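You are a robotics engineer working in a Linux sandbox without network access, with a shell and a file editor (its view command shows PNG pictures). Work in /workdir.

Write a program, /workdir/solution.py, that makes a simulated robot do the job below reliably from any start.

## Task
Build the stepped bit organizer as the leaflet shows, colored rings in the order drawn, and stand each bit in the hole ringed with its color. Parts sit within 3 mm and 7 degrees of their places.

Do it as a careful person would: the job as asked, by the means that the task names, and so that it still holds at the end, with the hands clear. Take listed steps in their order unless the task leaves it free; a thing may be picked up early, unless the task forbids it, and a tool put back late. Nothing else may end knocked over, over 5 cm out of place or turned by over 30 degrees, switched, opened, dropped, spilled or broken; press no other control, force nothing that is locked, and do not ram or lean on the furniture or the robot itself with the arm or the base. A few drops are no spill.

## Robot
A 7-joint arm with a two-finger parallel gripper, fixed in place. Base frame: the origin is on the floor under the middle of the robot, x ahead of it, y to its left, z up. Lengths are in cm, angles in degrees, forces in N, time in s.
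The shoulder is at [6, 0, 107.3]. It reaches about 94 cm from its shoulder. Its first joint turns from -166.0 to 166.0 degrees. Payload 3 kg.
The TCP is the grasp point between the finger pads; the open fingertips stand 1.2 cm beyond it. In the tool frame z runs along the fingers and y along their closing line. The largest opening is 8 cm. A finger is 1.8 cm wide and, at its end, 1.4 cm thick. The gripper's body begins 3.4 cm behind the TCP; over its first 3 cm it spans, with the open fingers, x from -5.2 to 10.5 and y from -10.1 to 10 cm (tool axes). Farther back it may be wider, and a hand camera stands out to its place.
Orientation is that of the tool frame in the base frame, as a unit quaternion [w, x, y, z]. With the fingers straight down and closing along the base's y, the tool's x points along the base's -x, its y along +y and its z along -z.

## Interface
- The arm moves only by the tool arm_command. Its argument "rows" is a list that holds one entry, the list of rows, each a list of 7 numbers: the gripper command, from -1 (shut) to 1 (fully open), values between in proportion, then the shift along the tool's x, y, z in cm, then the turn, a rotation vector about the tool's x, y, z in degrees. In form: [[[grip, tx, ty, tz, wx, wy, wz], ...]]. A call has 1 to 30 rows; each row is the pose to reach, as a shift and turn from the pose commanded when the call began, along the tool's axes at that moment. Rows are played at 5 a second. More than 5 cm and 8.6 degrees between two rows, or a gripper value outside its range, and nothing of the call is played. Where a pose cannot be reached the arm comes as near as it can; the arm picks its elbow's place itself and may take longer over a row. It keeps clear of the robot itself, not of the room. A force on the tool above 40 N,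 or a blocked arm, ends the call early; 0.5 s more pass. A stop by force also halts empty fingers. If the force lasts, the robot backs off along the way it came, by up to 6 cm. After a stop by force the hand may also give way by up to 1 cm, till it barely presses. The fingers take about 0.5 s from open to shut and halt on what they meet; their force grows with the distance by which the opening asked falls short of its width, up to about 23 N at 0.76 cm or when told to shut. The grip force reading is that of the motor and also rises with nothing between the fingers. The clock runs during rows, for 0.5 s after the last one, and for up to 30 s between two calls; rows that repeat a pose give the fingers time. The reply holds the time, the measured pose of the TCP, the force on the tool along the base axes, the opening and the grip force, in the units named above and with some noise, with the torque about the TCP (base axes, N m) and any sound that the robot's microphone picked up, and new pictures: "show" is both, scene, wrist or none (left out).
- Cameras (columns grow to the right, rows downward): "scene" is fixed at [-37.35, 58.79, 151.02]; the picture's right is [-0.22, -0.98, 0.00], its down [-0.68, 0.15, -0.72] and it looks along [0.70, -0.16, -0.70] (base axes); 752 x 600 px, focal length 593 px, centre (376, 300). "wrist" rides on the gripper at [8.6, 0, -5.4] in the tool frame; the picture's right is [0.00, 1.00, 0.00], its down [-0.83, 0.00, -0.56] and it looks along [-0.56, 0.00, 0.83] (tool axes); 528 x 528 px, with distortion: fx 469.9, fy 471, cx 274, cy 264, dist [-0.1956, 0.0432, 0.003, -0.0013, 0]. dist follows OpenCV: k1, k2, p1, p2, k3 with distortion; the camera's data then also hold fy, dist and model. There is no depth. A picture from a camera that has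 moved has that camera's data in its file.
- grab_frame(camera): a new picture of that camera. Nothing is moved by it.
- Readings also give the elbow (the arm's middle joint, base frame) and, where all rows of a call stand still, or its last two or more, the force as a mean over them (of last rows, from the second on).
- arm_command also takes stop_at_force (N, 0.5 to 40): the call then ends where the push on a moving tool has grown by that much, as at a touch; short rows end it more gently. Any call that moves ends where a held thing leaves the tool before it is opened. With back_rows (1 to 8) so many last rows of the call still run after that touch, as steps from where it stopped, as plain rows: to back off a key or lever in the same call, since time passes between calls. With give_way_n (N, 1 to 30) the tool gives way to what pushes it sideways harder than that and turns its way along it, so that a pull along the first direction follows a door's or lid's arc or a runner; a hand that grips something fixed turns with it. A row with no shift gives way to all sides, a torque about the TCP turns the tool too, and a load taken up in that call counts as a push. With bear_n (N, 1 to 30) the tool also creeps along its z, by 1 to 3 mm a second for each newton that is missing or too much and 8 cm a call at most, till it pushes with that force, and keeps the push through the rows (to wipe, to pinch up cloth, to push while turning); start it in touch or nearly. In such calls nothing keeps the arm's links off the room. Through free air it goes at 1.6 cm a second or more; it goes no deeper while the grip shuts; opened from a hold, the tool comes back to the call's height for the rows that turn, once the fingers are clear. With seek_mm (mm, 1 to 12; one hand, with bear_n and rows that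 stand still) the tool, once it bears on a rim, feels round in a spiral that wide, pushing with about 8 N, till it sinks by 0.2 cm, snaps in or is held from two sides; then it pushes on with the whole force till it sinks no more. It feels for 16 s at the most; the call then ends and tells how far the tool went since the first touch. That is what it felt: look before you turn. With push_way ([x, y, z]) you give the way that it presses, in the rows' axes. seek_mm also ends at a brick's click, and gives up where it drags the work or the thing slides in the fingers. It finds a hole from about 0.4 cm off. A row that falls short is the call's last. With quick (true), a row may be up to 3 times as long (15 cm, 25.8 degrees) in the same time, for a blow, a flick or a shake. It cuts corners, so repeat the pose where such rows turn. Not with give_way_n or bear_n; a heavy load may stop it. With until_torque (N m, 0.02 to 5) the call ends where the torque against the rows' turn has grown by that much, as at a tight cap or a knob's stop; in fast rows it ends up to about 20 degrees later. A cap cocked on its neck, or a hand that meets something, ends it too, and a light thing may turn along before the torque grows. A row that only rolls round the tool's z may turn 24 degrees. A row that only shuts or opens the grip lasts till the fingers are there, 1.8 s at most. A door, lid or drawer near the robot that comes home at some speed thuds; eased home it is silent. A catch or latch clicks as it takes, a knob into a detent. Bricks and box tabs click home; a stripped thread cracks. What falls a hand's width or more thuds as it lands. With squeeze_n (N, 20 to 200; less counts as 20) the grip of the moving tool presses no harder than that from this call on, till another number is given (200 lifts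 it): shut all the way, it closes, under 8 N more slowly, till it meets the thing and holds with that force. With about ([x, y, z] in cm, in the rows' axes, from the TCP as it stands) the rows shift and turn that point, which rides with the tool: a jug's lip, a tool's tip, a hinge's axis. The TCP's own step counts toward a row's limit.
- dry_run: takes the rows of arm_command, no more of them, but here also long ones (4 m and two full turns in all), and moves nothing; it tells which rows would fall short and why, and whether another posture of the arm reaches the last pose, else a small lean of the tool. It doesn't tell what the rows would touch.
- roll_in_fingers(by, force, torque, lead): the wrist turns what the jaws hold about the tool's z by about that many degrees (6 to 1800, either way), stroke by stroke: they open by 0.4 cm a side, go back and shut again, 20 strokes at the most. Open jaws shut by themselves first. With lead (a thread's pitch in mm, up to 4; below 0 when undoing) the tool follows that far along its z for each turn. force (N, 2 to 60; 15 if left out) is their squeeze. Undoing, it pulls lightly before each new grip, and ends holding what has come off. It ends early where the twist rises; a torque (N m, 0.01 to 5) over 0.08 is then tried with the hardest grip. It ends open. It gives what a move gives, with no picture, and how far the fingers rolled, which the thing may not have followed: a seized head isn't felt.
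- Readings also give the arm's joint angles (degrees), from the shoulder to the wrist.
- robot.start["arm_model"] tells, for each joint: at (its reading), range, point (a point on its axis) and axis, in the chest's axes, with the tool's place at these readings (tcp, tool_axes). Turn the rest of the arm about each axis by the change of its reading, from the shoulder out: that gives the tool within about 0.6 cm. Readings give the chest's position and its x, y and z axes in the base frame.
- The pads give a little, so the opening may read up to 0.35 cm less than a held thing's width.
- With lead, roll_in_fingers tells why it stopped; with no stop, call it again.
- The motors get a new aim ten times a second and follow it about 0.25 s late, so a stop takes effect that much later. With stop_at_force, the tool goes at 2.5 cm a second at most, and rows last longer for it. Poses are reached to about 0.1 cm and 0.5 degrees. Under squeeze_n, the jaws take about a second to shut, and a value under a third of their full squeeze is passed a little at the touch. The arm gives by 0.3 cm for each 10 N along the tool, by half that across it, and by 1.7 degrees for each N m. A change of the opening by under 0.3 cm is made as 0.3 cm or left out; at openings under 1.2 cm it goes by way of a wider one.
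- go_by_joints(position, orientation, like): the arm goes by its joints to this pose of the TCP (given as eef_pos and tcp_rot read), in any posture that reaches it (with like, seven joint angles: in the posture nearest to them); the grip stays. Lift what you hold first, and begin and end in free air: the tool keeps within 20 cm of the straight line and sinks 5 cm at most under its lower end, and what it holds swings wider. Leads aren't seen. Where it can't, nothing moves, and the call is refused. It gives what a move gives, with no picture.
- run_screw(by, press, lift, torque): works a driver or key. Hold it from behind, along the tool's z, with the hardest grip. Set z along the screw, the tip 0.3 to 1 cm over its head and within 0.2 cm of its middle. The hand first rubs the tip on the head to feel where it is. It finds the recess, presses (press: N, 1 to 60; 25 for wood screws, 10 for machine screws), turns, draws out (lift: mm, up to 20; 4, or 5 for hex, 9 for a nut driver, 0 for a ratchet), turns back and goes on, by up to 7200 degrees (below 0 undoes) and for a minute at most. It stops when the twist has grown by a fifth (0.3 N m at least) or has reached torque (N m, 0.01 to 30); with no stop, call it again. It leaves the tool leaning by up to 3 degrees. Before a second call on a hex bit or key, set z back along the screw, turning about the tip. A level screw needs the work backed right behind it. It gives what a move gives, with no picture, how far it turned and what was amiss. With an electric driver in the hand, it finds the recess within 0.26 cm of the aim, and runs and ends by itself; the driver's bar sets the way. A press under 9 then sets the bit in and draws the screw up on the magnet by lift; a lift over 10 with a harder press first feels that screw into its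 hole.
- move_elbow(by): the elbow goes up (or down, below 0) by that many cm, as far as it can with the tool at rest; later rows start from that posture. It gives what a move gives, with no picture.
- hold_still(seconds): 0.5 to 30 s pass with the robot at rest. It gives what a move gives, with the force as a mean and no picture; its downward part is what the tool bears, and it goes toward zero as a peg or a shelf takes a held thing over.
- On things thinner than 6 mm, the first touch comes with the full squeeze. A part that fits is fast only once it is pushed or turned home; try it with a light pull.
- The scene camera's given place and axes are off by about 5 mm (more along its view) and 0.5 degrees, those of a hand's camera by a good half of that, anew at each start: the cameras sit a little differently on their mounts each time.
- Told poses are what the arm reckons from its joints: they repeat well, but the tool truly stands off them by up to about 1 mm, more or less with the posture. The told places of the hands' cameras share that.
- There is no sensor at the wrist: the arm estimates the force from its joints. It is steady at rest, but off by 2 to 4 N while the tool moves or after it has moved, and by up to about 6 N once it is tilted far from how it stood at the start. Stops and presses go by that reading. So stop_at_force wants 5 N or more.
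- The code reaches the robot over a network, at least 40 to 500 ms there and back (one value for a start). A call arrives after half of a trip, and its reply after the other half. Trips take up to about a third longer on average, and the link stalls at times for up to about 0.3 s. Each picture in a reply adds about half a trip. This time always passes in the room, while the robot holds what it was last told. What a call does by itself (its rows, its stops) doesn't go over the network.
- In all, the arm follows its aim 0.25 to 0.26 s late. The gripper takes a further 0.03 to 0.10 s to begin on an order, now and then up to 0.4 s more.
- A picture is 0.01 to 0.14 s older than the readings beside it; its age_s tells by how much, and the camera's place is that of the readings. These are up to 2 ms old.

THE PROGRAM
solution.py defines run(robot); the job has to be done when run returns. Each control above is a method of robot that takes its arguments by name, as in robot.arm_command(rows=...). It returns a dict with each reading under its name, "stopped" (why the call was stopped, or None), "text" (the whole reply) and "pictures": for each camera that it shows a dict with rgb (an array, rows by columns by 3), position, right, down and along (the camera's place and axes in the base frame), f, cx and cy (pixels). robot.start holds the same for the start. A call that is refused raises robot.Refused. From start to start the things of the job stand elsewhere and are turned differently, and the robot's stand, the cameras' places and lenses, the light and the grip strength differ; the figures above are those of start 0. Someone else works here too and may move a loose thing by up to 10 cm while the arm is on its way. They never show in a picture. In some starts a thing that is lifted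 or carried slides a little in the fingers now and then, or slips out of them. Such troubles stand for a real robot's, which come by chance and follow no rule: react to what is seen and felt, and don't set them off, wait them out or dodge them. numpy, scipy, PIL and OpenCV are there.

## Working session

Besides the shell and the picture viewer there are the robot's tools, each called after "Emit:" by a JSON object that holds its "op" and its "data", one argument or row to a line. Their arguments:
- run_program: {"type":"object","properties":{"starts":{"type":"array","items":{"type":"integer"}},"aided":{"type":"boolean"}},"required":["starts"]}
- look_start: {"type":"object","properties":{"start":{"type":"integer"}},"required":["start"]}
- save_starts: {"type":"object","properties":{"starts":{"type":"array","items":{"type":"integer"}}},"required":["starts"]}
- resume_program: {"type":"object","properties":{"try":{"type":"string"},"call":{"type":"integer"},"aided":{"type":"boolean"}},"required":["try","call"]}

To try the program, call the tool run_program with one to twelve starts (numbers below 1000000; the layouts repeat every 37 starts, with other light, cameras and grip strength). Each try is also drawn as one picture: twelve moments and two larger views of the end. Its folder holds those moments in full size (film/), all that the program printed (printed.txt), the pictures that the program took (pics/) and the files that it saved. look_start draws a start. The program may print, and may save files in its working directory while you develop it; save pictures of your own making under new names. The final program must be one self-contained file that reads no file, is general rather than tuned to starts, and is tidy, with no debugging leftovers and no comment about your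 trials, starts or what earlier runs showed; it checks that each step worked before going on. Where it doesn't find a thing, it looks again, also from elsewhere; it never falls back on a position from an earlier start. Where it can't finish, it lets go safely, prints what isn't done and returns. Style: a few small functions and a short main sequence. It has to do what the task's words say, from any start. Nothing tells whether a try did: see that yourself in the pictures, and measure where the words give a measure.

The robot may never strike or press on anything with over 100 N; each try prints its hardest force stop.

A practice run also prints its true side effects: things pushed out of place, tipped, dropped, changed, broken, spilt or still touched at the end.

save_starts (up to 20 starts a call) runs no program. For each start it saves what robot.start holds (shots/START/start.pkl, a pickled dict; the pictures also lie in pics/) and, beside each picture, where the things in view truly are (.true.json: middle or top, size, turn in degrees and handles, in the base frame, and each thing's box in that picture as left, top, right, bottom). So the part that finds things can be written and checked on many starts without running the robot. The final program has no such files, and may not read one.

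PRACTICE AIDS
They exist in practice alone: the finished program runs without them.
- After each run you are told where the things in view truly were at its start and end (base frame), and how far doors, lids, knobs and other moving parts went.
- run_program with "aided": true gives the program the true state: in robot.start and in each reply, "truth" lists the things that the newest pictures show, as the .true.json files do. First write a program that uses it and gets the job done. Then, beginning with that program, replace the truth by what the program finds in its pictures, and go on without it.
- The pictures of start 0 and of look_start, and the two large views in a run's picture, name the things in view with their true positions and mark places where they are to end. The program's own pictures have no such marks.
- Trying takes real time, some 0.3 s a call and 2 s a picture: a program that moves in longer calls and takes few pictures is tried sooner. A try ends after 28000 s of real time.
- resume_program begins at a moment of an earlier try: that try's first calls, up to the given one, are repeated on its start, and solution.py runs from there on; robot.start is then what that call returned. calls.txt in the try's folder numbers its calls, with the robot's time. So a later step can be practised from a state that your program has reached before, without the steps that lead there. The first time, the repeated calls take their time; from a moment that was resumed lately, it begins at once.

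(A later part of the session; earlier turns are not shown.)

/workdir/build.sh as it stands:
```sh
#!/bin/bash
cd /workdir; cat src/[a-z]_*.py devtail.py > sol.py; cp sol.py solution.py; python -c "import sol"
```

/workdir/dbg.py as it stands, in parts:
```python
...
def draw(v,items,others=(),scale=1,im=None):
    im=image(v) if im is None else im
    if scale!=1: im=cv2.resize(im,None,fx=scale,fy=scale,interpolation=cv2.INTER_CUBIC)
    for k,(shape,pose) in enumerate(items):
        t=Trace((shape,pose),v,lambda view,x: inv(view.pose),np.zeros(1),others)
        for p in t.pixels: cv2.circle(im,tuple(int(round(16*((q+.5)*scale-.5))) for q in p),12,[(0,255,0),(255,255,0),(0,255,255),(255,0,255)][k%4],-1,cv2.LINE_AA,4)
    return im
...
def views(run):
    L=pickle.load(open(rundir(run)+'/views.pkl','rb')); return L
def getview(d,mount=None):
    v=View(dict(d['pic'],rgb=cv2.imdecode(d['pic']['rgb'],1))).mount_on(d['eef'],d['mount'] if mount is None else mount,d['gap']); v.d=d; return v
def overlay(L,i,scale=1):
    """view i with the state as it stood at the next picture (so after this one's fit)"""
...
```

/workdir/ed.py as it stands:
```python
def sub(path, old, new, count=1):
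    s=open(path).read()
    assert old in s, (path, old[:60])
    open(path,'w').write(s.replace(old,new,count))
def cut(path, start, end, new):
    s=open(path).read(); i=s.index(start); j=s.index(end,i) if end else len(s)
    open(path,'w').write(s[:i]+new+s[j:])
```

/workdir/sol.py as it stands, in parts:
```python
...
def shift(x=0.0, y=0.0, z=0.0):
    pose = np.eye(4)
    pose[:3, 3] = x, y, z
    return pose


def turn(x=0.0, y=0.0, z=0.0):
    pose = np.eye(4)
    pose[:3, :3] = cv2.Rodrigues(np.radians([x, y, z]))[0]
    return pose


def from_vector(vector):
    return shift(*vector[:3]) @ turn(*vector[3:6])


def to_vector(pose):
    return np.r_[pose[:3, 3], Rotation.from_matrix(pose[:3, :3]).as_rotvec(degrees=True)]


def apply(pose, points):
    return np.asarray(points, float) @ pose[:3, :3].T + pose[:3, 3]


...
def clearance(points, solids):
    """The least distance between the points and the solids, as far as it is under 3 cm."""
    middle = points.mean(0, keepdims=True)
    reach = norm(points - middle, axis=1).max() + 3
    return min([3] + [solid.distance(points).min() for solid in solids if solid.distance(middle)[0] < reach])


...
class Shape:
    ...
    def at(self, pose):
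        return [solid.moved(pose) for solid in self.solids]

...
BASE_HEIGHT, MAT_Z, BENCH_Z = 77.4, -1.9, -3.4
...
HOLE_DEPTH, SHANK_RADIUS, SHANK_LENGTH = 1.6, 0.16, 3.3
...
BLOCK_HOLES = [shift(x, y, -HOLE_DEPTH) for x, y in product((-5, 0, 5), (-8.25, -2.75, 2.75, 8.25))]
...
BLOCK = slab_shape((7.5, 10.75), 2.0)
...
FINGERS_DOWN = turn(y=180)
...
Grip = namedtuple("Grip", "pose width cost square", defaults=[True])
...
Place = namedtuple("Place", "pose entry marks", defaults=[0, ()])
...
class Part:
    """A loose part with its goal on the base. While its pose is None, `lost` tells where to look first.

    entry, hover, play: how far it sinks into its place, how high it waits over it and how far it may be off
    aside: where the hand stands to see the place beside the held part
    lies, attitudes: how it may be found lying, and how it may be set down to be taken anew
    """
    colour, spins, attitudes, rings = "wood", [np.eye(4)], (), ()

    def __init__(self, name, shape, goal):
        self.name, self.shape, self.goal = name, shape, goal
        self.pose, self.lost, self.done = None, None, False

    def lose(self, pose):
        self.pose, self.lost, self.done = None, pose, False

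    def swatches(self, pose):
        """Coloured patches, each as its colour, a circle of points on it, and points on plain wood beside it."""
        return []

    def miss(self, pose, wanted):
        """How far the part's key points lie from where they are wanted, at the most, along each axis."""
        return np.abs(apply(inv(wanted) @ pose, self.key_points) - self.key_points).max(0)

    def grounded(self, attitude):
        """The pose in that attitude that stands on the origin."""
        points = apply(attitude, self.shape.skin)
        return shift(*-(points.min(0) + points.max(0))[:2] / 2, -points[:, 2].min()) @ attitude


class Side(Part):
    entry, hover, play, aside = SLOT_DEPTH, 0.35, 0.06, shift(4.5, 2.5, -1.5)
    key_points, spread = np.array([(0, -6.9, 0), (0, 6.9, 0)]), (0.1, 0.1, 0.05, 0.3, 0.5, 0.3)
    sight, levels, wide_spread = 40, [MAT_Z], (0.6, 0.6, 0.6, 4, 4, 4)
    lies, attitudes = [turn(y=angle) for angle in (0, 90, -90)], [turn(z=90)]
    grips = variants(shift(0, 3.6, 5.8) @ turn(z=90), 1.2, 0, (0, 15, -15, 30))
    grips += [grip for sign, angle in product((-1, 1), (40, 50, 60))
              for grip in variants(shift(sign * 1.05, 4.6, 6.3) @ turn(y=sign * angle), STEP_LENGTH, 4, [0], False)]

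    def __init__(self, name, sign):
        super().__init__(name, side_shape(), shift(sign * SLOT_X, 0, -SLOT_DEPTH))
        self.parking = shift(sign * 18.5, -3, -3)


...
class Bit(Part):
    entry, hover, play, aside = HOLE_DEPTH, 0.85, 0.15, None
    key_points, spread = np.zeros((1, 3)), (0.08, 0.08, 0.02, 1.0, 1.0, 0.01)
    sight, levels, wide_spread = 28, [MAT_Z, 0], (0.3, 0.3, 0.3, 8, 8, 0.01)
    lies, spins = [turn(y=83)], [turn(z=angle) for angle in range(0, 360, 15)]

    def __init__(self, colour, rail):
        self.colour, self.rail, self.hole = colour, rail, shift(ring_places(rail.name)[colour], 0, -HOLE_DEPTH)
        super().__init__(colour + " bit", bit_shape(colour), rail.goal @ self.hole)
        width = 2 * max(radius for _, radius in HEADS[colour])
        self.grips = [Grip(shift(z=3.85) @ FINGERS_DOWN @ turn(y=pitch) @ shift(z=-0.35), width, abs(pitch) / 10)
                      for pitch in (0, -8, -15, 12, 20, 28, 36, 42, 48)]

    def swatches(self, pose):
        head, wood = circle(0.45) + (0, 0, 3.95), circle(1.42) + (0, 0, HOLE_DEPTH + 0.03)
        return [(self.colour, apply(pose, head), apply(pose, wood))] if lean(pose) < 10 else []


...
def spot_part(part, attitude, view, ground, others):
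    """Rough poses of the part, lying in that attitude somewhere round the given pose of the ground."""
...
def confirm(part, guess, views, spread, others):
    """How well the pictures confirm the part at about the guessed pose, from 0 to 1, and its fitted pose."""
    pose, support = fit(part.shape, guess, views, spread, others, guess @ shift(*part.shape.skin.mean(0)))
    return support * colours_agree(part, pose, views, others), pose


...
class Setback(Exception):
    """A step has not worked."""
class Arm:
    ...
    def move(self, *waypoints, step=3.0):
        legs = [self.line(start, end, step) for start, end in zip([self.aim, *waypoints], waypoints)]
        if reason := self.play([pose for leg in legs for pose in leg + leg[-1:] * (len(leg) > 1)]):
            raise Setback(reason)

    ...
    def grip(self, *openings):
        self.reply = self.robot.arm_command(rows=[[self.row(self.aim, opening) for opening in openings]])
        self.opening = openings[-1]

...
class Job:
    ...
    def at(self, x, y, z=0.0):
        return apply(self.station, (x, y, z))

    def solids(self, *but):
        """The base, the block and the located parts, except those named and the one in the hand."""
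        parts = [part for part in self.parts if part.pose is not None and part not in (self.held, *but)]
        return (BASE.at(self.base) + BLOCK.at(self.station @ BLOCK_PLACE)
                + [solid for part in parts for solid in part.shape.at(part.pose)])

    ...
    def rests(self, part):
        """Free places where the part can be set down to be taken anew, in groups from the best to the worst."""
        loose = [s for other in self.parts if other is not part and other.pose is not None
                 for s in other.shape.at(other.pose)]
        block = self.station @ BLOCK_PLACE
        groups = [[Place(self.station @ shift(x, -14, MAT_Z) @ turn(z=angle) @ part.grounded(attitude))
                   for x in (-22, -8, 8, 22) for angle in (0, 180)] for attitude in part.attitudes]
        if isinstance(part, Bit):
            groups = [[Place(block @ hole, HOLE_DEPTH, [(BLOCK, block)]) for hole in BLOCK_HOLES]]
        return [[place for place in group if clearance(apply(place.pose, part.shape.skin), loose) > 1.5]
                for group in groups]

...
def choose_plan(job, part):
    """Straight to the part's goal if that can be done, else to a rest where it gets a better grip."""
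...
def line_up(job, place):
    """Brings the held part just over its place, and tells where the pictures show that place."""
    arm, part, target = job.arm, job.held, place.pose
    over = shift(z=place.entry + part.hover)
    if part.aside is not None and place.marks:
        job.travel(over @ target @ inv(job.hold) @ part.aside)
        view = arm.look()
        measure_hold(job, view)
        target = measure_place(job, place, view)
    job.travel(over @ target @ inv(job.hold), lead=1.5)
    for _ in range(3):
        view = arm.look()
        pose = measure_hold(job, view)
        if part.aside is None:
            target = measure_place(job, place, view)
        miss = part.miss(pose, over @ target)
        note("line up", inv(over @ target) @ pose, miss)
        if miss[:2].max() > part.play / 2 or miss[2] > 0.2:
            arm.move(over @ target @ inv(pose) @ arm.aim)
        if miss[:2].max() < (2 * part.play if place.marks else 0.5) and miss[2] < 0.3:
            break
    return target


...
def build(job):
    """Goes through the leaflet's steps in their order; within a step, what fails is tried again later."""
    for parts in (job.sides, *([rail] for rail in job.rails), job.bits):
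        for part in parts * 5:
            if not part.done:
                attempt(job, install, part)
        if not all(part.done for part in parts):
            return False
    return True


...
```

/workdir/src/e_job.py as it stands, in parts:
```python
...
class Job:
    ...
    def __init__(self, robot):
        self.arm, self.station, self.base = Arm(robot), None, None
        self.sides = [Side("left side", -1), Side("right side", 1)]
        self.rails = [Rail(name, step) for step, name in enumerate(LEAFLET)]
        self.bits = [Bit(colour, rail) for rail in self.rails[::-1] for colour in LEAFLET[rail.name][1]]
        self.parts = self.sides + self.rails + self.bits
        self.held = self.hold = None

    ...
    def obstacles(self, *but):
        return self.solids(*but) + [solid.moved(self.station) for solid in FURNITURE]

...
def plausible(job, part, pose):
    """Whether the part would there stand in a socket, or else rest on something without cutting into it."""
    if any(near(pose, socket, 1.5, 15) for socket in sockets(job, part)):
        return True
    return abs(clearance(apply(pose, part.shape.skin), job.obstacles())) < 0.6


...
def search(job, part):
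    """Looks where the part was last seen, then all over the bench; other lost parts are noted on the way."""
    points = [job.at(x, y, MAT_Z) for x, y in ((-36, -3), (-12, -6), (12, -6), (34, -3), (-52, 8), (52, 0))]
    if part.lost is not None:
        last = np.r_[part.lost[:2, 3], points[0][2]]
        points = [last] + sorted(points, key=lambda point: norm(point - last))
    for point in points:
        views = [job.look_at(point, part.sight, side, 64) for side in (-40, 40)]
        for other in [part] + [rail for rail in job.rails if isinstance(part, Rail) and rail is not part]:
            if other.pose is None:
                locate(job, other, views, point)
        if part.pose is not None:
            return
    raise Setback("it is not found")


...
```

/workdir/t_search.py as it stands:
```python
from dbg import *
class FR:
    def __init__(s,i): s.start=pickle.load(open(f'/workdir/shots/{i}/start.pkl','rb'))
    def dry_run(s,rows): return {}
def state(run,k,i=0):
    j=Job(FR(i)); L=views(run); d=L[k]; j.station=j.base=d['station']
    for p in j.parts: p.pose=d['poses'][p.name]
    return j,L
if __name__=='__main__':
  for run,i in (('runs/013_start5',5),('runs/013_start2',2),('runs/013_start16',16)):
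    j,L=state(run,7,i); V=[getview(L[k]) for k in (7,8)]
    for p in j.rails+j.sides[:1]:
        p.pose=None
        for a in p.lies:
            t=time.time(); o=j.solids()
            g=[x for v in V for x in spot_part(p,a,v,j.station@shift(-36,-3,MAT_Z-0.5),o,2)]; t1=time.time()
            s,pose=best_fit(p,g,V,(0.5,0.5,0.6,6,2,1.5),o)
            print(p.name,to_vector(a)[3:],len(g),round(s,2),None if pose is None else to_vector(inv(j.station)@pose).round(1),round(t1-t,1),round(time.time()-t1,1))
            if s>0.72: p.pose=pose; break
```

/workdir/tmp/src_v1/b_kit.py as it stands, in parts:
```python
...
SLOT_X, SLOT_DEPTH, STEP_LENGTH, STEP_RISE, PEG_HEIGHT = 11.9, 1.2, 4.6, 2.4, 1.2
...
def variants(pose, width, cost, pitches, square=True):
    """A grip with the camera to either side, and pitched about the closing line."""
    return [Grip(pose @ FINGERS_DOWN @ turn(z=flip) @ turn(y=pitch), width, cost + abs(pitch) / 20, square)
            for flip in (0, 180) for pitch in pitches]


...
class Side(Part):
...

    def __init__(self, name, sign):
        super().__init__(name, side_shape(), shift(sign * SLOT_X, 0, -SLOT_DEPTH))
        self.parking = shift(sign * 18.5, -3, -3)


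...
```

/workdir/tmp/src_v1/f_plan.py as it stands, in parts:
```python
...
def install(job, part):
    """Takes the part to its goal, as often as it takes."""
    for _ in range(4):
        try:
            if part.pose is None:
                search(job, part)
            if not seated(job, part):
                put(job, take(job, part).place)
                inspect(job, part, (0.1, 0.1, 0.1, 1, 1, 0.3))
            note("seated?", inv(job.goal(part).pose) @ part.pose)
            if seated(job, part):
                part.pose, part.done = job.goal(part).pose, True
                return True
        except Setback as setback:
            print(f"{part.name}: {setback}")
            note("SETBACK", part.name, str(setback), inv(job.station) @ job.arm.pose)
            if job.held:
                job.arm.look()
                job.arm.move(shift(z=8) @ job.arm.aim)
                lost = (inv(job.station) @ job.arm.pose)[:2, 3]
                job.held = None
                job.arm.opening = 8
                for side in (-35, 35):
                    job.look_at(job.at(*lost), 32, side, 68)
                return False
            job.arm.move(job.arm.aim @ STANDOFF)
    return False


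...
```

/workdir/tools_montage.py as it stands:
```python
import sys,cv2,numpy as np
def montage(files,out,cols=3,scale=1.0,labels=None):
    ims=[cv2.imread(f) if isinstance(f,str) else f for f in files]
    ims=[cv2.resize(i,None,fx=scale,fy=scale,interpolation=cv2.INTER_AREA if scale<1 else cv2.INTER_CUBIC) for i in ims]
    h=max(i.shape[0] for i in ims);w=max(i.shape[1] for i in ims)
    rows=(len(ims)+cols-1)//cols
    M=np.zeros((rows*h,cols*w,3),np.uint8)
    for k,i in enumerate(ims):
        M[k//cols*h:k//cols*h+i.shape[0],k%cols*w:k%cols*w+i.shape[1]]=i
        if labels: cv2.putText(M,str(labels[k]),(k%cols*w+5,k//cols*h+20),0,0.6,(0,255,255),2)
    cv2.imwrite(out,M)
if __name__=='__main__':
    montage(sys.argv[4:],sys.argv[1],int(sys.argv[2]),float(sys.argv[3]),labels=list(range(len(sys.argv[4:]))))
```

```bash
cd /workdir; python - <<'E'
from ed import *
sub('src/b_kit.py','''    lies, spins = [turn(y=83)], [turn(z=angle) for angle in range(0, 360, 15)]''','''    lies, spins = [turn(y=-83)], [turn(z=angle) for angle in range(0, 360, 15)]
    attitudes, rest_spots = [turn(y=-85)], [(-28, -6), (-28, -14)]''')
sub('src/b_kit.py','''42, 48)]
''','''42, 48)]
        self.grips += [Grip(shift(1.65 - width / 2, 0, 3.95) @ FINGERS_DOWN @ turn(y=pitch), width, 5, False)
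                       for pitch in (36, 42, 48, 60, 72, 84, 100)]
''')
sub('src/b_kit.py','''"wood", [np.eye(4)], (), ()''','''"wood", [np.eye(4)], (), ()
    rest_spots = [(x, -14) for x in (-22, -8, 8, 22)]''')
cut('src/e_job.py','        groups = [[Place(self.station','        return [[place','''        groups = [[Place(self.station @ shift(*spot, MAT_Z) @ turn(z=angle) @ part.grounded(attitude))
                   for spot in part.rest_spots for angle in (0, 180)] for attitude in part.attitudes]
        if isinstance(part, Bit):
            groups.insert(0, [Place(block @ hole, HOLE_DEPTH, [(BLOCK, block)]) for hole in BLOCK_HOLES])
''')
sub('src/f_plan.py','''        if part.aside is None:
''','''        if part.aside is None and place.marks:
''')
sub('src/f_plan.py','''        for part in parts * 5:
''','''        for _, part, _ in product(range(3), parts, range(2)):
''')
E
./build.sh; cat > sab.py <<'E'

DROPS = {"white bit": (0, 0, 1), "teal bit": (-1.5, 2, 3), "black bit": (-9, -8, 3), "grey bit": (0.5, 0.5, 4), "green bit": (-10, 3, 2), "brown bit": (1, 1, 1), "left side": (-2, -9, 4)}
_take = take
def take(job, part):
    place = _take(job, part)
    if part.name in DROPS:
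        dx, dy, dz = DROPS.pop(part.name); arm = job.arm
        arm.move(shift(z=4) @ arm.aim)
        arm.move(shift(*job.station[:3, :3] @ (dx, dy, dz - 4)) @ arm.aim @ turn(y=6 if "bit" in part.name else 0, x=0 if "bit" in part.name else 14))
        arm.grip(3.5, 3.5, 3.5); arm.move(shift(z=3) @ arm.aim); arm.grip(0, 0, 0)
        raise Setback("dropped on purpose")
    return place
E
cat sol.py sab.py > solution.py; python -c "import solution"
```

```text
(no output)
```

Emit:
{"op": "run_program", "data": {
  "starts": [0,8,25]
}}

```text
start 0: the program ran to its end; ended at 700 s after 282 calls; force stops 0; side effects: none; picture: runs/017_start0/film.png
truly, at the start (base frame, cm): stepped side middle [30.5, 59.5, 78.6], turned -45.0 degrees; stepped side middle [56.6, 33.3, 78.6], turned -45.0 degrees; pink cone stone middle [66.5, 26.9, 78.7], turned -45.0 degrees; green barrel stone middle [62.2, 15.6, 78.5], turned -45.0 degrees; orange bullet stone middle [66.8, 34.3, 78.7], turned -45.0 degrees; blue wheel stone middle [55.2, 22.7, 78.1], turned -45.0 degrees; grey cup stone middle [66.1, 19.5, 78.3], turned -45.0 degrees; five hole rail middle [18.2, 69.2, 76.5], turned 45.0 degrees; brown coarse drum middle [70.4, 30.8, 78.4], turned -45.0 degrees; black fine drum middle [59.0, 26.6, 78.3], turned -45.0 degrees; red flap sander middle [70.0, 23.4, 78.1], turned -45.0 degrees; purple abrasive buff middle [58.7, 19.1, 78.2], turned -45.0 degrees; four hole rail middle [9.5, 74.7, 75.0], turned 42.0 degrees; white felt bob middle [62.9, 30.4, 78.3], turned -45.0 degrees; yellow cotton mop middle [73.9, 27.3, 78.2], turned -45.0 degrees; teal rubber point middle [62.6, 23.0, 78.8], turned -45.0 degrees
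truly, at the end (base frame, cm): stepped side middle [21.2, 55.9, 78.1], turned -45.0 degrees; stepped side middle [54.1, 40.1, 80.4], turned -45.0 degrees; pink cone stone middle [66.5, 26.9, 78.7], turned -45.0 degrees; green barrel stone middle [62.2, 15.6, 78.5], turned -45.0 degrees; orange bullet stone middle [66.8, 34.3, 78.7], turned -45.0 degrees; blue wheel stone middle [55.2, 22.7, 78.1], turned -45.0 degrees; grey cup stone middle [66.1, 19.5, 78.3], turned -45.0 degrees; five hole rail middle [18.2, 69.2, 76.5], turned 45.0 degrees; brown coarse drum middle [70.4, 30.8, 78.4], turned -45.0 degrees; black fine drum middle [59.0, 26.6, 78.3], turned -45.0 degrees; red flap sander middle [70.0, 23.4, 78.1], turned -45.0 degrees; purple abrasive buff middle [58.7, 19.1, 78.2], turned -45.0 degrees; four hole rail middle [9.5, 74.7, 75.0], turned 42.0 degrees; white felt bob middle [62.9, 30.5, 78.3], turned -45.0 degrees; yellow cotton mop middle [73.9, 27.3, 78.2], turned -45.0 degrees; teal rubber point middle [62.6, 23.0, 78.8], turned -45.0 degrees
install left side: dropped on purpose
install left side: it is not found
install left side: it is not found
install left side: it is not found
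install left side: it is not found
install left side: it is not found
not done: ['left side', 'five hole rail', 'four hole rail', 'three hole rail', 'white bit', 'yellow bit', 'teal bit', 'brown bit', 'black bit', 'red bit', 'purple bit', 'pink bit', 'green bit', 'orange bit', 'blue bit', 'grey bit']

start 8: the program ran to its end; ended at 709 s after 282 calls; force stops 0; side effects: none; picture: runs/017_start8/film.png
truly, at the start (base frame, cm): stepped side middle [34.0, 55.9, 78.6], turned -45.0 degrees; stepped side middle [60.2, 29.8, 78.6], turned -45.0 degrees; pink cone stone middle [70.0, 23.4, 78.7], turned -45.0 degrees; green barrel stone middle [65.8, 12.1, 78.5], turned -45.0 degrees; orange bullet stone middle [70.4, 30.8, 78.7], turned -45.0 degrees; blue wheel stone middle [58.7, 19.1, 78.1], turned -45.0 degrees; grey cup stone middle [69.7, 16.0, 78.3], turned -45.0 degrees; five hole rail middle [28.1, 72.3, 76.5], turned 45.0 degrees; brown coarse drum middle [73.9, 27.3, 78.4], turned -45.0 degrees; black fine drum middle [62.6, 23.0, 78.3], turned -45.0 degrees; red flap sander middle [73.5, 19.8, 78.1], turned -45.0 degrees; purple abrasive buff middle [62.2, 15.6, 78.2], turned -45.0 degrees; four hole rail middle [16.6, 72.6, 75.0], turned -134.0 degrees; white felt bob middle [66.5, 26.9, 78.3], turned -45.0 degrees; yellow cotton mop middle [77.4, 23.7, 78.2], turned -45.0 degrees; teal rubber point middle [66.1, 19.5, 78.8], turned -45.0 degrees
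truly, at the end (base frame, cm): stepped side middle [24.9, 52.4, 78.0], turned -45.0 degrees; stepped side middle [57.6, 36.6, 80.4], turned -45.0 degrees; pink cone stone middle [70.0, 23.4, 78.7], turned -45.0 degrees; green barrel stone middle [65.8, 12.1, 78.5], turned -45.0 degrees; orange bullet stone middle [70.3, 30.8, 78.7], turned -45.0 degrees; blue wheel stone middle [58.7, 19.1, 78.1], turned -45.0 degrees; grey cup stone middle [69.6, 16.0, 78.3], turned -45.0 degrees; five hole rail middle [28.1, 72.3, 76.5], turned 45.0 degrees; brown coarse drum middle [73.9, 27.3, 78.4], turned -45.0 degrees; black fine drum middle [62.6, 23.0, 78.3], turned -45.0 degrees; red flap sander middle [73.5, 19.9, 78.1], turned -45.0 degrees; purple abrasive buff middle [62.2, 15.6, 78.2], turned -45.0 degrees; four hole rail middle [16.6, 72.6, 75.0], turned -134.0 degrees; white felt bob middle [66.5, 26.9, 78.3], turned -45.0 degrees; yellow cotton mop middle [77.4, 23.7, 78.2], turned -45.0 degrees; teal rubber point middle [66.1, 19.5, 78.8], turned -45.0 degrees
install left side: dropped on purpose
install left side: it is not found
install left side: it is not found
install left side: it is not found
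install left side: it is not found
install left side: it is not found
not done: ['left side', 'five hole rail', 'four hole rail', 'three hole rail', 'white bit', 'yellow bit', 'teal bit', 'brown bit', 'black bit', 'red bit', 'purple bit', 'pink bit', 'green bit', 'orange bit', 'blue bit', 'grey bit']

start 25: the program ran to its end; ended at 826 s after 320 calls; force stops 0; side effects: none; picture: runs/017_start25/film.png
truly, at the start (base frame, cm): stepped side middle [34.0, 48.9, 78.6], turned -45.0 degrees; stepped side middle [60.2, 22.7, 78.6], turned -45.0 degrees; pink cone stone middle [70.0, 16.3, 78.7], turned -45.0 degrees; green barrel stone middle [65.8, 5.0, 78.5], turned -45.0 degrees; orange bullet stone middle [70.3, 23.7, 78.7], turned -45.0 degrees; blue wheel stone middle [58.7, 12.1, 78.1], turned -45.0 degrees; grey cup stone middle [69.6, 8.9, 78.3], turned -45.0 degrees; five hole rail middle [16.9, 70.4, 75.0], turned 30.0 degrees; brown coarse drum middle [73.9, 20.2, 78.4], turned -45.0 degrees; black fine drum middle [62.6, 16.0, 78.3], turned -45.0 degrees; red flap sander middle [73.5, 12.8, 78.1], turned -45.0 degrees; purple abrasive buff middle [62.2, 8.5, 78.2], turned -45.0 degrees; four hole rail middle [21.1, 61.8, 76.5], turned 45.0 degrees; white felt bob middle [66.5, 19.8, 78.3], turned -45.0 degrees; yellow cotton mop middle [77.4, 16.7, 78.2], turned -45.0 degrees; teal rubber point middle [66.1, 12.4, 78.8], turned -45.0 degrees
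truly, at the end (base frame, cm): stepped side middle [24.9, 45.3, 78.0], turned -45.0 degrees; stepped side middle [40.8, 46.3, 80.4], turned -45.0 degrees; five hole rail middle [16.9, 70.4, 75.0], turned 30.0 degrees; four hole rail middle [21.1, 61.8, 76.5], turned 45.0 degrees; three hole rail middle [29.9, 53.0, 76.5], turned 45.0 degrees
install left side: dropped on purpose
install right side: it is not where it was
install right side: it is not found
install right side: it is not found
install right side: it is not found
install right side: it is not found
install right side: it is not found
not done: ['right side', 'five hole rail', 'four hole rail', 'three hole rail', 'white bit', 'yellow bit', 'teal bit', 'brown bit', 'black bit', 'red bit', 'purple bit', 'pink bit', 'green bit', 'orange bit', 'blue bit', 'grey bit']
```

```bash
cd /workdir; grep -A7 "dropped on" runs/017_start25/notes.txt | cut -c1-150; grep -A4 "dropped on" runs/017_start0/notes.txt | cut -c1-150; python - <<'E'
from dbg import *
ims=[]
for s in (0,25):
    L=views(f'runs/017_start{s}'); ims+=[overlay(L,i) for i in (12,13)]
montage(ims,'tmp/m.png',4,0.75)
E
```

```text
82s v10 SETBACK install left side dropped on purpose [ -20.53   -8.42   13.02 -119.89  120.04  -15.13]
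93s v13 locate left side 0.50 None
110s v15 locate left side 0.50 None
127s v17 locate left side 0.50 None
145s v19 locate left side 0.72 [18.5  -2.99 -3.   -0.03 -0.42 -0.22]
152s v20 inspect left side 0.78 [ 0.02 -0.02 -0.03  0.01  0.11  0.12]
152s v20 take left side [  18.5     0.59    2.77 -127.01  127.25   -0.36] 2.60 0.00 [-11.9   0.   -1.2  -0.   -0.   -0. ]
161s v21 hold [-0.05  0.03 -0.01 -0.01 -0.33 -0.  ] 0.91 1.17
76s v10 SETBACK install left side dropped on purpose [ -20.5    -8.4    13.01 -120.11  119.64  -14.45]
86s v13 locate left side 0.50 None
102s v15 locate left side 0.50 None
118s v17 locate left side 0.50 None
135s v19 locate left side 0.50 None
```

View /workdir/tmp/m.png

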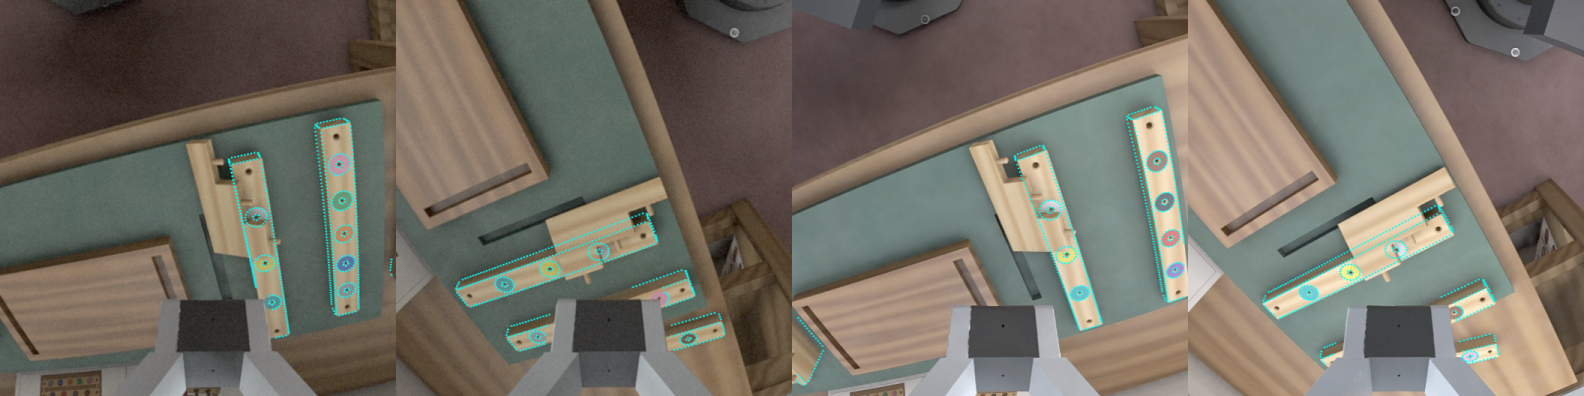

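```bash
cd /workdir; python - <<'E'
from ed import *
sub('src/b_kit.py','[turn(y=angle) for angle in (0, 90, -90)]','[turn(y=angle) for angle in (0, 65, -65, 90, -90, 45, -45, 22, -22)]')
E
./build.sh; cat > t_side.py <<'E'
from t_search import *
import sol
ims=[]
for s in (0,8,25):
    j,L=state(f'runs/017_start{s}',12,s); V=[getview(L[k]) for k in (12,13)]; p=j.sides[0]; pt=j.at(-20.5,-8.4,MAT_Z); o=j.solids(); best=(0,None)
    for a in p.lies:
        t=time.time()
        g=[x for v in V for x in spot_part(p,a,v,shift(*pt),o)]
        r=[confirm(p,x,V,p.wide_spread,o) for x in g]
        k=int(np.argmax([x[0] for x in r])); best=max(best,r[k],key=lambda e:e[0])
        print(s,to_vector(a)[4].round(),[round(float(x[0]),2) for x in r],to_vector(inv(j.station)@g[k]).round(1),to_vector(inv(j.station)@r[k][1]).round(1),round(time.time()-t,1))
    ims+=[draw(v,[(p.shape,best[1])],o) for v in V]
montage(ims[:4],'tmp/m.png',4,0.75)
E
python t_side.py | head -18
```

```text
0 0.0 [0.17, 0.44, 0.17, 0.19] [-33.  -10.6  -1.9   0.    0.   11. ] [-33.5 -11.   -2.2  -0.4  13.8   0.2] 2.4
0 65.0 [0.15, 0.2, 0.17, 0.18] [-36.6 -11.2  -1.4  -9.3  64.5  14.7] [-36.  -10.3  -1.1 -10.2  64.5  19.2] 2.4
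0 -65.0 [0.21, 0.71, 0.71, 0.3] [-18.9 -12.   -1.4   0.1 -65.    0.1] [-18.9 -12.1  -1.5  -0.4 -60.3  -0.1] 2.4
0 90.0 [0.18, 0.17, 0.23, 0.05] [-48.5 -18.4  -1.3  12.7  89.4 -12.7] [-47.9 -18.5  -1.9  11.9  88.   -3.6] 2.2
0 -90.0 [0.37, 0.46, 0.44, 0.13] [-18.4 -11.   -1.3   4.4 -89.9   4.4] [-18.7 -11.9  -1.5  -0.3 -86.5  -0.2] 2.2
0 45.0 [0.21, 0.25, 0.42, 0.15] [-25.8   0.9  -1.5  -2.2  45.    5.3] [-25.7   0.2  -2.6   1.4  45.7   0.2] 2.3
0 -45.0 [0.26, 0.68, 0.44, 0.26] [-19.2 -11.5  -1.5   2.2 -45.    5.3] [-18.9 -12.1  -1.5  -0.5 -58.8   0.2] 2.4
0 22.0 [0.44, 0.25, 0.16, 0.28] [-34.2 -10.9  -1.7  -2.1  21.9  10.9] [-35.6 -12.1  -1.7  -1.7  20.1   0.9] 2.3
0 -22.0 [0.18, 0.2, 0.31, 0.43] [-24.3   2.3  -1.7  33.5  -1.4 172.2] [-24.1   2.6  -1.5  45.2  -1.5 174. ] 2.3
8 0.0 [0.14, 0.29, 0.12, 0.15] [-33.3  -2.   -1.9   0.    0.    5.6] [-33.4  -1.9  -2.   -0.7   8.8  -1.5] 2.4
8 65.0 [0.12, 0.15, 0.15, 0.09] [ -21.1   -6.1   -1.4   83.3   20.8 -130.8] [ -21.2   -6.    -1.6   84.7   21.7 -130.9] 2.5
8 -65.0 [0.73, 0.22, 0.73, 0.29] [-18.7 -11.6  -1.4   0.1 -65.    0.2] [-18.8 -12.   -1.5  -0.3 -60.2  -0. ] 2.5
8 90.0 [0.09, 0.16, 0.15, 0.13] [-17.3 -12.5  -1.3 -60.   74.7  60. ] [-16.3 -10.5  -0.5 -66.8  68.8  66. ] 2.3
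8 -90.0 [0.28, 0.39, 0.42, 0.28] [-18.6 -11.8  -1.3   0.1 -90.    0.1] [-18.7 -12.   -0.8   0.6 -87.2  -0.6] 2.2
8 45.0 [0.15, 0.15, 0.13, 0.11] [ -31.7   -1.8   -1.5   64.7    6.6 -156.2] [ -33.    -2.1   -1.1   68.2    4.3 -158.3] 2.4
8 -45.0 [0.71, 0.12, 0.71, 0.3] [-19.  -11.5  -1.5   2.2 -45.    5.3] [-18.8 -12.   -1.5  -0.3 -59.3   0.1] 2.5
8 22.0 [0.21, 0.25, 0.13, 0.2] [ -32.3   -1.8   -1.7   34.2    0.3 -175.9] [-33.3  -1.9  -1.3 -39.7   1.7 175.3] 2.3
8 -22.0 [0.17, 0.22, 0.28, 0.16] [-19.5 -11.8  -1.7   0.  -22.    0.2] [-19.1 -12.   -1.2   3.5 -27.6  -0.5] 2.3
```

```bash
cd /workdir; python - <<'E'
from ed import *
sub('src/b_kit.py','(0, 65, -65, 90, -90, 45, -45, 22, -22)','(0, 62, -62, 90, -90, 35, -35)')
cut('src/b_kit.py','    grips += [grip for sign, angle','    def __init__(self, name, sign)','''    grips += [grip for sign, (angle, lift) in product((-1, 1), ((15, 0), (30, 0.3), (42, 0.5), (42, 1.05), (52, 1.05)))
              for grip in variants(shift(sign * lift, 4.6, 6.4) @ turn(y=sign * angle), STEP_LENGTH, lift, [0], False)]

''')
sub('src/e_job.py','''    return abs(clearance(apply(pose, part.shape.skin), job.obstacles())) < 0.6''','''    points = np.vstack([part.shape.skin] + [solid.pose[:3, 3] for solid in part.shape.solids])
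    return abs(clearance(apply(pose, points), job.obstacles())) < 0.5''')
sub('src/e_job.py','''    for point in points:
        views''','''    job.arm.opening = 8
    for point in points:
        views''')
E
./build.sh; cat > t_plan2.py <<'E'
from t_search import *
j,L=state('runs/017_start0',12,0); p=j.sides[0]
for pose in (from_vector([-18.9,-12.1,-1.5,0,-60,0]), shift(-5,-14,MAT_Z)@turn(z=90)@p.grounded(turn(y=90)), shift(-30,-14,MAT_Z)@turn(z=-90)@p.grounded(turn(y=90)),shift(-18,-3,-1.4)@turn(y=62),shift(-18,-3,-1.4)@turn(y=-55),shift(18,-3,-1.4)@turn(y=55),shift(18,-3,-1.4)@turn(y=-62)):
    p.pose=j.station@pose; j.sides[1].pose=None
    try: q=choose_plan(j,p); print(to_vector(pose),to_vector(q.grip.pose),q.opening,to_vector(inv(j.station)@q.place.pose))
    except Setback as e: print(to_vector(pose),e)
E
python t_plan2.py
```

```text
[-18.9 -12.1  -1.5   0.  -60.    0. ] [   0.3      4.6      6.4   -173.867   -0.      46.587] 6.0 [ -8.  -14.   -1.9   0.    0.  -90. ]
[ -5.    -18.2    -1.3   -69.282  69.282  69.282] no grip reaches it
[-30.     -9.8    -1.3    69.282  69.282 -69.282] [ -1.05    4.6     6.4   168.044   0.     64.506] 6.0 [ -8.  -14.   -1.9   0.    0.  -90. ]
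[-18.   -3.   -1.4   0.   62.    0. ] [ -0.3     4.6     6.4   173.867   0.     46.587] 6.0 [ -8.  -14.   -1.9   0.    0.  -90. ]
[-18.   -3.   -1.4   0.  -55.    0. ] [   0.       4.6      6.4   -178.46    -0.      23.495] 6.0 [ -8.  -14.   -1.9   0.    0.  -90. ]
[18.  -3.  -1.4  0.  55.   0. ] [ -0.5   4.6   6.4   0.  138.    0. ] 6.0 [  8.  -14.   -1.9  -0.   -0.   90. ]
[ 18.   -3.   -1.4   0.  -62.    0. ] [   0.3    4.6    6.4   -0.  -150.    -0. ] 6.0 [  8.  -14.   -1.9  -0.   -0.   90. ]
```

```bash
cd /workdir; cat sol.py sab.py > solution.py; python -c "import solution"
```

```text
(no output)
```

Emit:
{"op": "run_program", "data": {
  "starts": [0,8,25]
}}

```text
start 0: the program ran to its end; ended at 417 s after 262 calls; force stops 0; side effects: none; picture: runs/018_start0/film.png
truly, at the start (base frame, cm): stepped side middle [30.5, 59.5, 78.6], turned -45.0 degrees; stepped side middle [56.6, 33.3, 78.6], turned -45.0 degrees; pink cone stone middle [66.5, 26.9, 78.7], turned -45.0 degrees; green barrel stone middle [62.2, 15.6, 78.5], turned -45.0 degrees; orange bullet stone middle [66.8, 34.3, 78.7], turned -45.0 degrees; blue wheel stone middle [55.2, 22.7, 78.1], turned -45.0 degrees; grey cup stone middle [66.1, 19.5, 78.3], turned -45.0 degrees; five hole rail middle [18.2, 69.2, 76.5], turned 45.0 degrees; brown coarse drum middle [70.4, 30.8, 78.4], turned -45.0 degrees; black fine drum middle [59.0, 26.6, 78.3], turned -45.0 degrees; red flap sander middle [70.0, 23.4, 78.1], turned -45.0 degrees; purple abrasive buff middle [58.7, 19.1, 78.2], turned -45.0 degrees; four hole rail middle [9.5, 74.7, 75.0], turned 42.0 degrees; white felt bob middle [62.9, 30.4, 78.3], turned -45.0 degrees; yellow cotton mop middle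 [73.9, 27.3, 78.2], turned -45.0 degrees; teal rubber point middle [62.6, 23.0, 78.8], turned -45.0 degrees
truly, at the end (base frame, cm): stepped side middle [37.3, 57.0, 80.4], turned -45.0 degrees; stepped side middle [54.1, 40.1, 80.4], turned -45.0 degrees; orange bullet stone middle [66.8, 34.3, 78.7], turned -45.0 degrees; blue wheel stone middle [55.2, 22.7, 78.1], turned -45.0 degrees; five hole rail middle [42.4, 45.3, 79.6], turned -45.0 degrees; brown coarse drum middle [70.4, 30.8, 78.4], turned -45.0 degrees; four hole rail middle [41.5, 32.9, 76.5], turned -45.0 degrees; three hole rail middle [26.4, 63.6, 76.5], turned 45.0 degrees; green work board middle [43.6, 46.4, 75.7], turned -45.0 degrees; organizer base middle [45.7, 48.5, 76.4], turned -45.0 degrees; bit organizer leaflet middle [62.1, 64.9, 87.3], turned -45.0 degrees
install left side: dropped on purpose
install left side: the arm fell short
install four hole rail: its place is not where it was
install four hole rail: its place is not where it was
install four hole rail: its place is not where it was
install four hole rail: its place is not where it was
install four hole rail: its place is not where it was
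not done: ['four hole rail', 'three hole rail', 'white bit', 'yellow bit', 'teal bit', 'brown bit', 'black bit', 'red bit', 'purple bit', 'pink bit', 'green bit', 'orange bit', 'blue bit', 'grey bit']

start 8: the program ran to its end; ended at 278 s after 135 calls; force stops 0; side effects: none; picture: runs/018_start8/film.png
truly, at the start (base frame, cm): stepped side middle [34.0, 55.9, 78.6], turned -45.0 degrees; stepped side middle [60.2, 29.8, 78.6], turned -45.0 degrees; pink cone stone middle [70.0, 23.4, 78.7], turned -45.0 degrees; green barrel stone middle [65.8, 12.1, 78.5], turned -45.0 degrees; orange bullet stone middle [70.4, 30.8, 78.7], turned -45.0 degrees; blue wheel stone middle [58.7, 19.1, 78.1], turned -45.0 degrees; grey cup stone middle [69.7, 16.0, 78.3], turned -45.0 degrees; five hole rail middle [28.1, 72.3, 76.5], turned 45.0 degrees; brown coarse drum middle [73.9, 27.3, 78.4], turned -45.0 degrees; black fine drum middle [62.6, 23.0, 78.3], turned -45.0 degrees; red flap sander middle [73.5, 19.8, 78.1], turned -45.0 degrees; purple abrasive buff middle [62.2, 15.6, 78.2], turned -45.0 degrees; four hole rail middle [16.6, 72.6, 75.0], turned -134.0 degrees; white felt bob middle [66.5, 26.9, 78.3], turned -45.0 degrees; yellow cotton mop middle [77.4, 23.7, 78.2], turned -45.0 degrees; teal rubber point middle [66.1, 19.5, 78.8], turned -45.0 degrees
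truly, at the end (base frame, cm): stepped side middle [40.9, 53.4, 80.4], turned -45.0 degrees; stepped side middle [57.7, 36.6, 80.4], turned -45.0 degrees; pink cone stone middle [70.0, 23.4, 78.7], turned -45.0 degrees; green barrel stone middle [65.8, 12.1, 78.5], turned -45.0 degrees; orange bullet stone middle [70.3, 30.8, 78.7], turned -45.0 degrees; blue wheel stone middle [58.7, 19.1, 78.1], turned -45.0 degrees; grey cup stone middle [69.6, 16.0, 78.3], turned -45.0 degrees; five hole rail middle [46.0, 41.8, 79.6], turned -45.0 degrees; black fine drum middle [62.6, 23.0, 78.3], turned -45.0 degrees; red flap sander middle [73.5, 19.9, 78.1], turned -45.0 degrees; purple abrasive buff middle [62.2, 15.6, 78.2], turned -45.0 degrees; four hole rail middle [16.6, 72.6, 75.0], turned -134.0 degrees; white felt bob middle [66.5, 26.9, 78.3], turned -45.0 degrees; yellow cotton mop middle [77.4, 23.7, 78.2], turned -45.0 degrees; teal rubber point middle [66.1, 19.5, 78.8], turned -45.0 degrees; three hole rail middle [29.9, 60.0, 76.5], turned 45.0 degrees
install left side: dropped on purpose
install four hole rail: no grip reaches it
install four hole rail: no grip reaches it
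install four hole rail: no grip reaches it
install four hole rail: no grip reaches it
install four hole rail: no grip reaches it
install four hole rail: no grip reaches it
not done: ['four hole rail', 'three hole rail', 'white bit', 'yellow bit', 'teal bit', 'brown bit', 'black bit', 'red bit', 'purple bit', 'pink bit', 'green bit', 'orange bit', 'blue bit', 'grey bit']

start 25: the program ran to its end; ended at 2698 s after 1297 calls; force stops 0; side effects: none; picture: runs/018_start25/film.png
truly, at the start (base frame, cm): stepped side middle [34.0, 48.9, 78.6], turned -45.0 degrees; stepped side middle [60.2, 22.7, 78.6], turned -45.0 degrees; pink cone stone middle [70.0, 16.3, 78.7], turned -45.0 degrees; green barrel stone middle [65.8, 5.0, 78.5], turned -45.0 degrees; orange bullet stone middle [70.3, 23.7, 78.7], turned -45.0 degrees; blue wheel stone middle [58.7, 12.1, 78.1], turned -45.0 degrees; grey cup stone middle [69.6, 8.9, 78.3], turned -45.0 degrees; five hole rail middle [16.9, 70.4, 75.0], turned 30.0 degrees; brown coarse drum middle [73.9, 20.2, 78.4], turned -45.0 degrees; black fine drum middle [62.6, 16.0, 78.3], turned -45.0 degrees; red flap sander middle [73.5, 12.8, 78.1], turned -45.0 degrees; purple abrasive buff middle [62.2, 8.5, 78.2], turned -45.0 degrees; four hole rail middle [21.1, 61.8, 76.5], turned 45.0 degrees; white felt bob middle [66.5, 19.8, 78.3], turned -45.0 degrees; yellow cotton mop middle [77.4, 16.7, 78.2], turned -45.0 degrees; teal rubber point middle [66.1, 12.4, 78.8], turned -45.0 degrees
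truly, at the end (base frame, cm): stepped side middle [40.7, 46.2, 80.4], turned -45.0 degrees; pink cone stone middle [39.7, 40.7, 81.8], turned -15.0 degrees; orange bullet stone middle [45.9, 34.5, 81.8], turned -41.0 degrees; blue wheel stone middle [49.1, 31.5, 81.1], turned -44.0 degrees; five hole rail middle [45.9, 34.6, 79.6], turned -44.0 degrees; four hole rail middle [49.1, 37.8, 82.0], turned -45.0 degrees
install left side: dropped on purpose
install white bit: dropped on purpose
install white bit: it is not found
install teal bit: dropped on purpose
install teal bit: no grip reaches it
install brown bit: dropped on purpose
install brown bit: it is not found
install black bit: dropped on purpose
install black bit: it is not found
install green bit: dropped on purpose
install green bit: no grip reaches it
install orange bit: it is not where it was
install grey bit: dropped on purpose
install grey bit: it is not found
install white bit: it is not found
install white bit: it is not found
install teal bit: no grip reaches it
install teal bit: no grip reaches it
install brown bit: it is not found
install brown bit: it is not found
install black bit: it is not found
install black bit: it is not found
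install green bit: no grip reaches it
install green bit: no grip reaches it
install grey bit: it is not found
install grey bit: it is not found
install white bit: it is not found
install white bit: it is not found
install teal bit: no grip reaches it
install teal bit: no grip reaches it
install brown bit: it is not found
install brown bit: it is not found
install black bit: it is not found
install black bit: it is not found
install green bit: no grip reaches it
install green bit: no grip reaches it
install grey bit: it is not found
install grey bit: it is not found
not done: ['white bit', 'teal bit', 'brown bit', 'black bit', 'green bit', 'grey bit']
```

```bash
cd /workdir; ls; wc -l src/*.py; ls runs | tail -20
```

```text
ba0.py
ba1.py
build.sh
dbg.py
devtail.py
ed.py
ex_reach.py
ex_seek.py
ex_wiggle.py
exlib.py
explore1.py
fitheads.py
geo.py
heads.py
pics
runs
sab.py
shots
slides.py
sol.py
solution.py
src
start0
stats.py
t_hold.py
t_plan.py
t_plan2.py
t_search.py
t_side.py
t_station.py
tmp
tools_bright.py
tools_montage.py
zoom.py
  172 src/a_model.py
  205 src/b_kit.py
  253 src/c_vision.py
  113 src/d_arm.py
  223 src/e_job.py
  290 src/f_plan.py
 1256 total
011_start0
012_start1
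013_start16
013_start2
013_start3
013_start5
014_start10
014_start2
014_start20
014_start3
014_start32
014_start5
015_start21
016_start21
017_start0
017_start25
017_start8
018_start0
018_start25
018_start8
```

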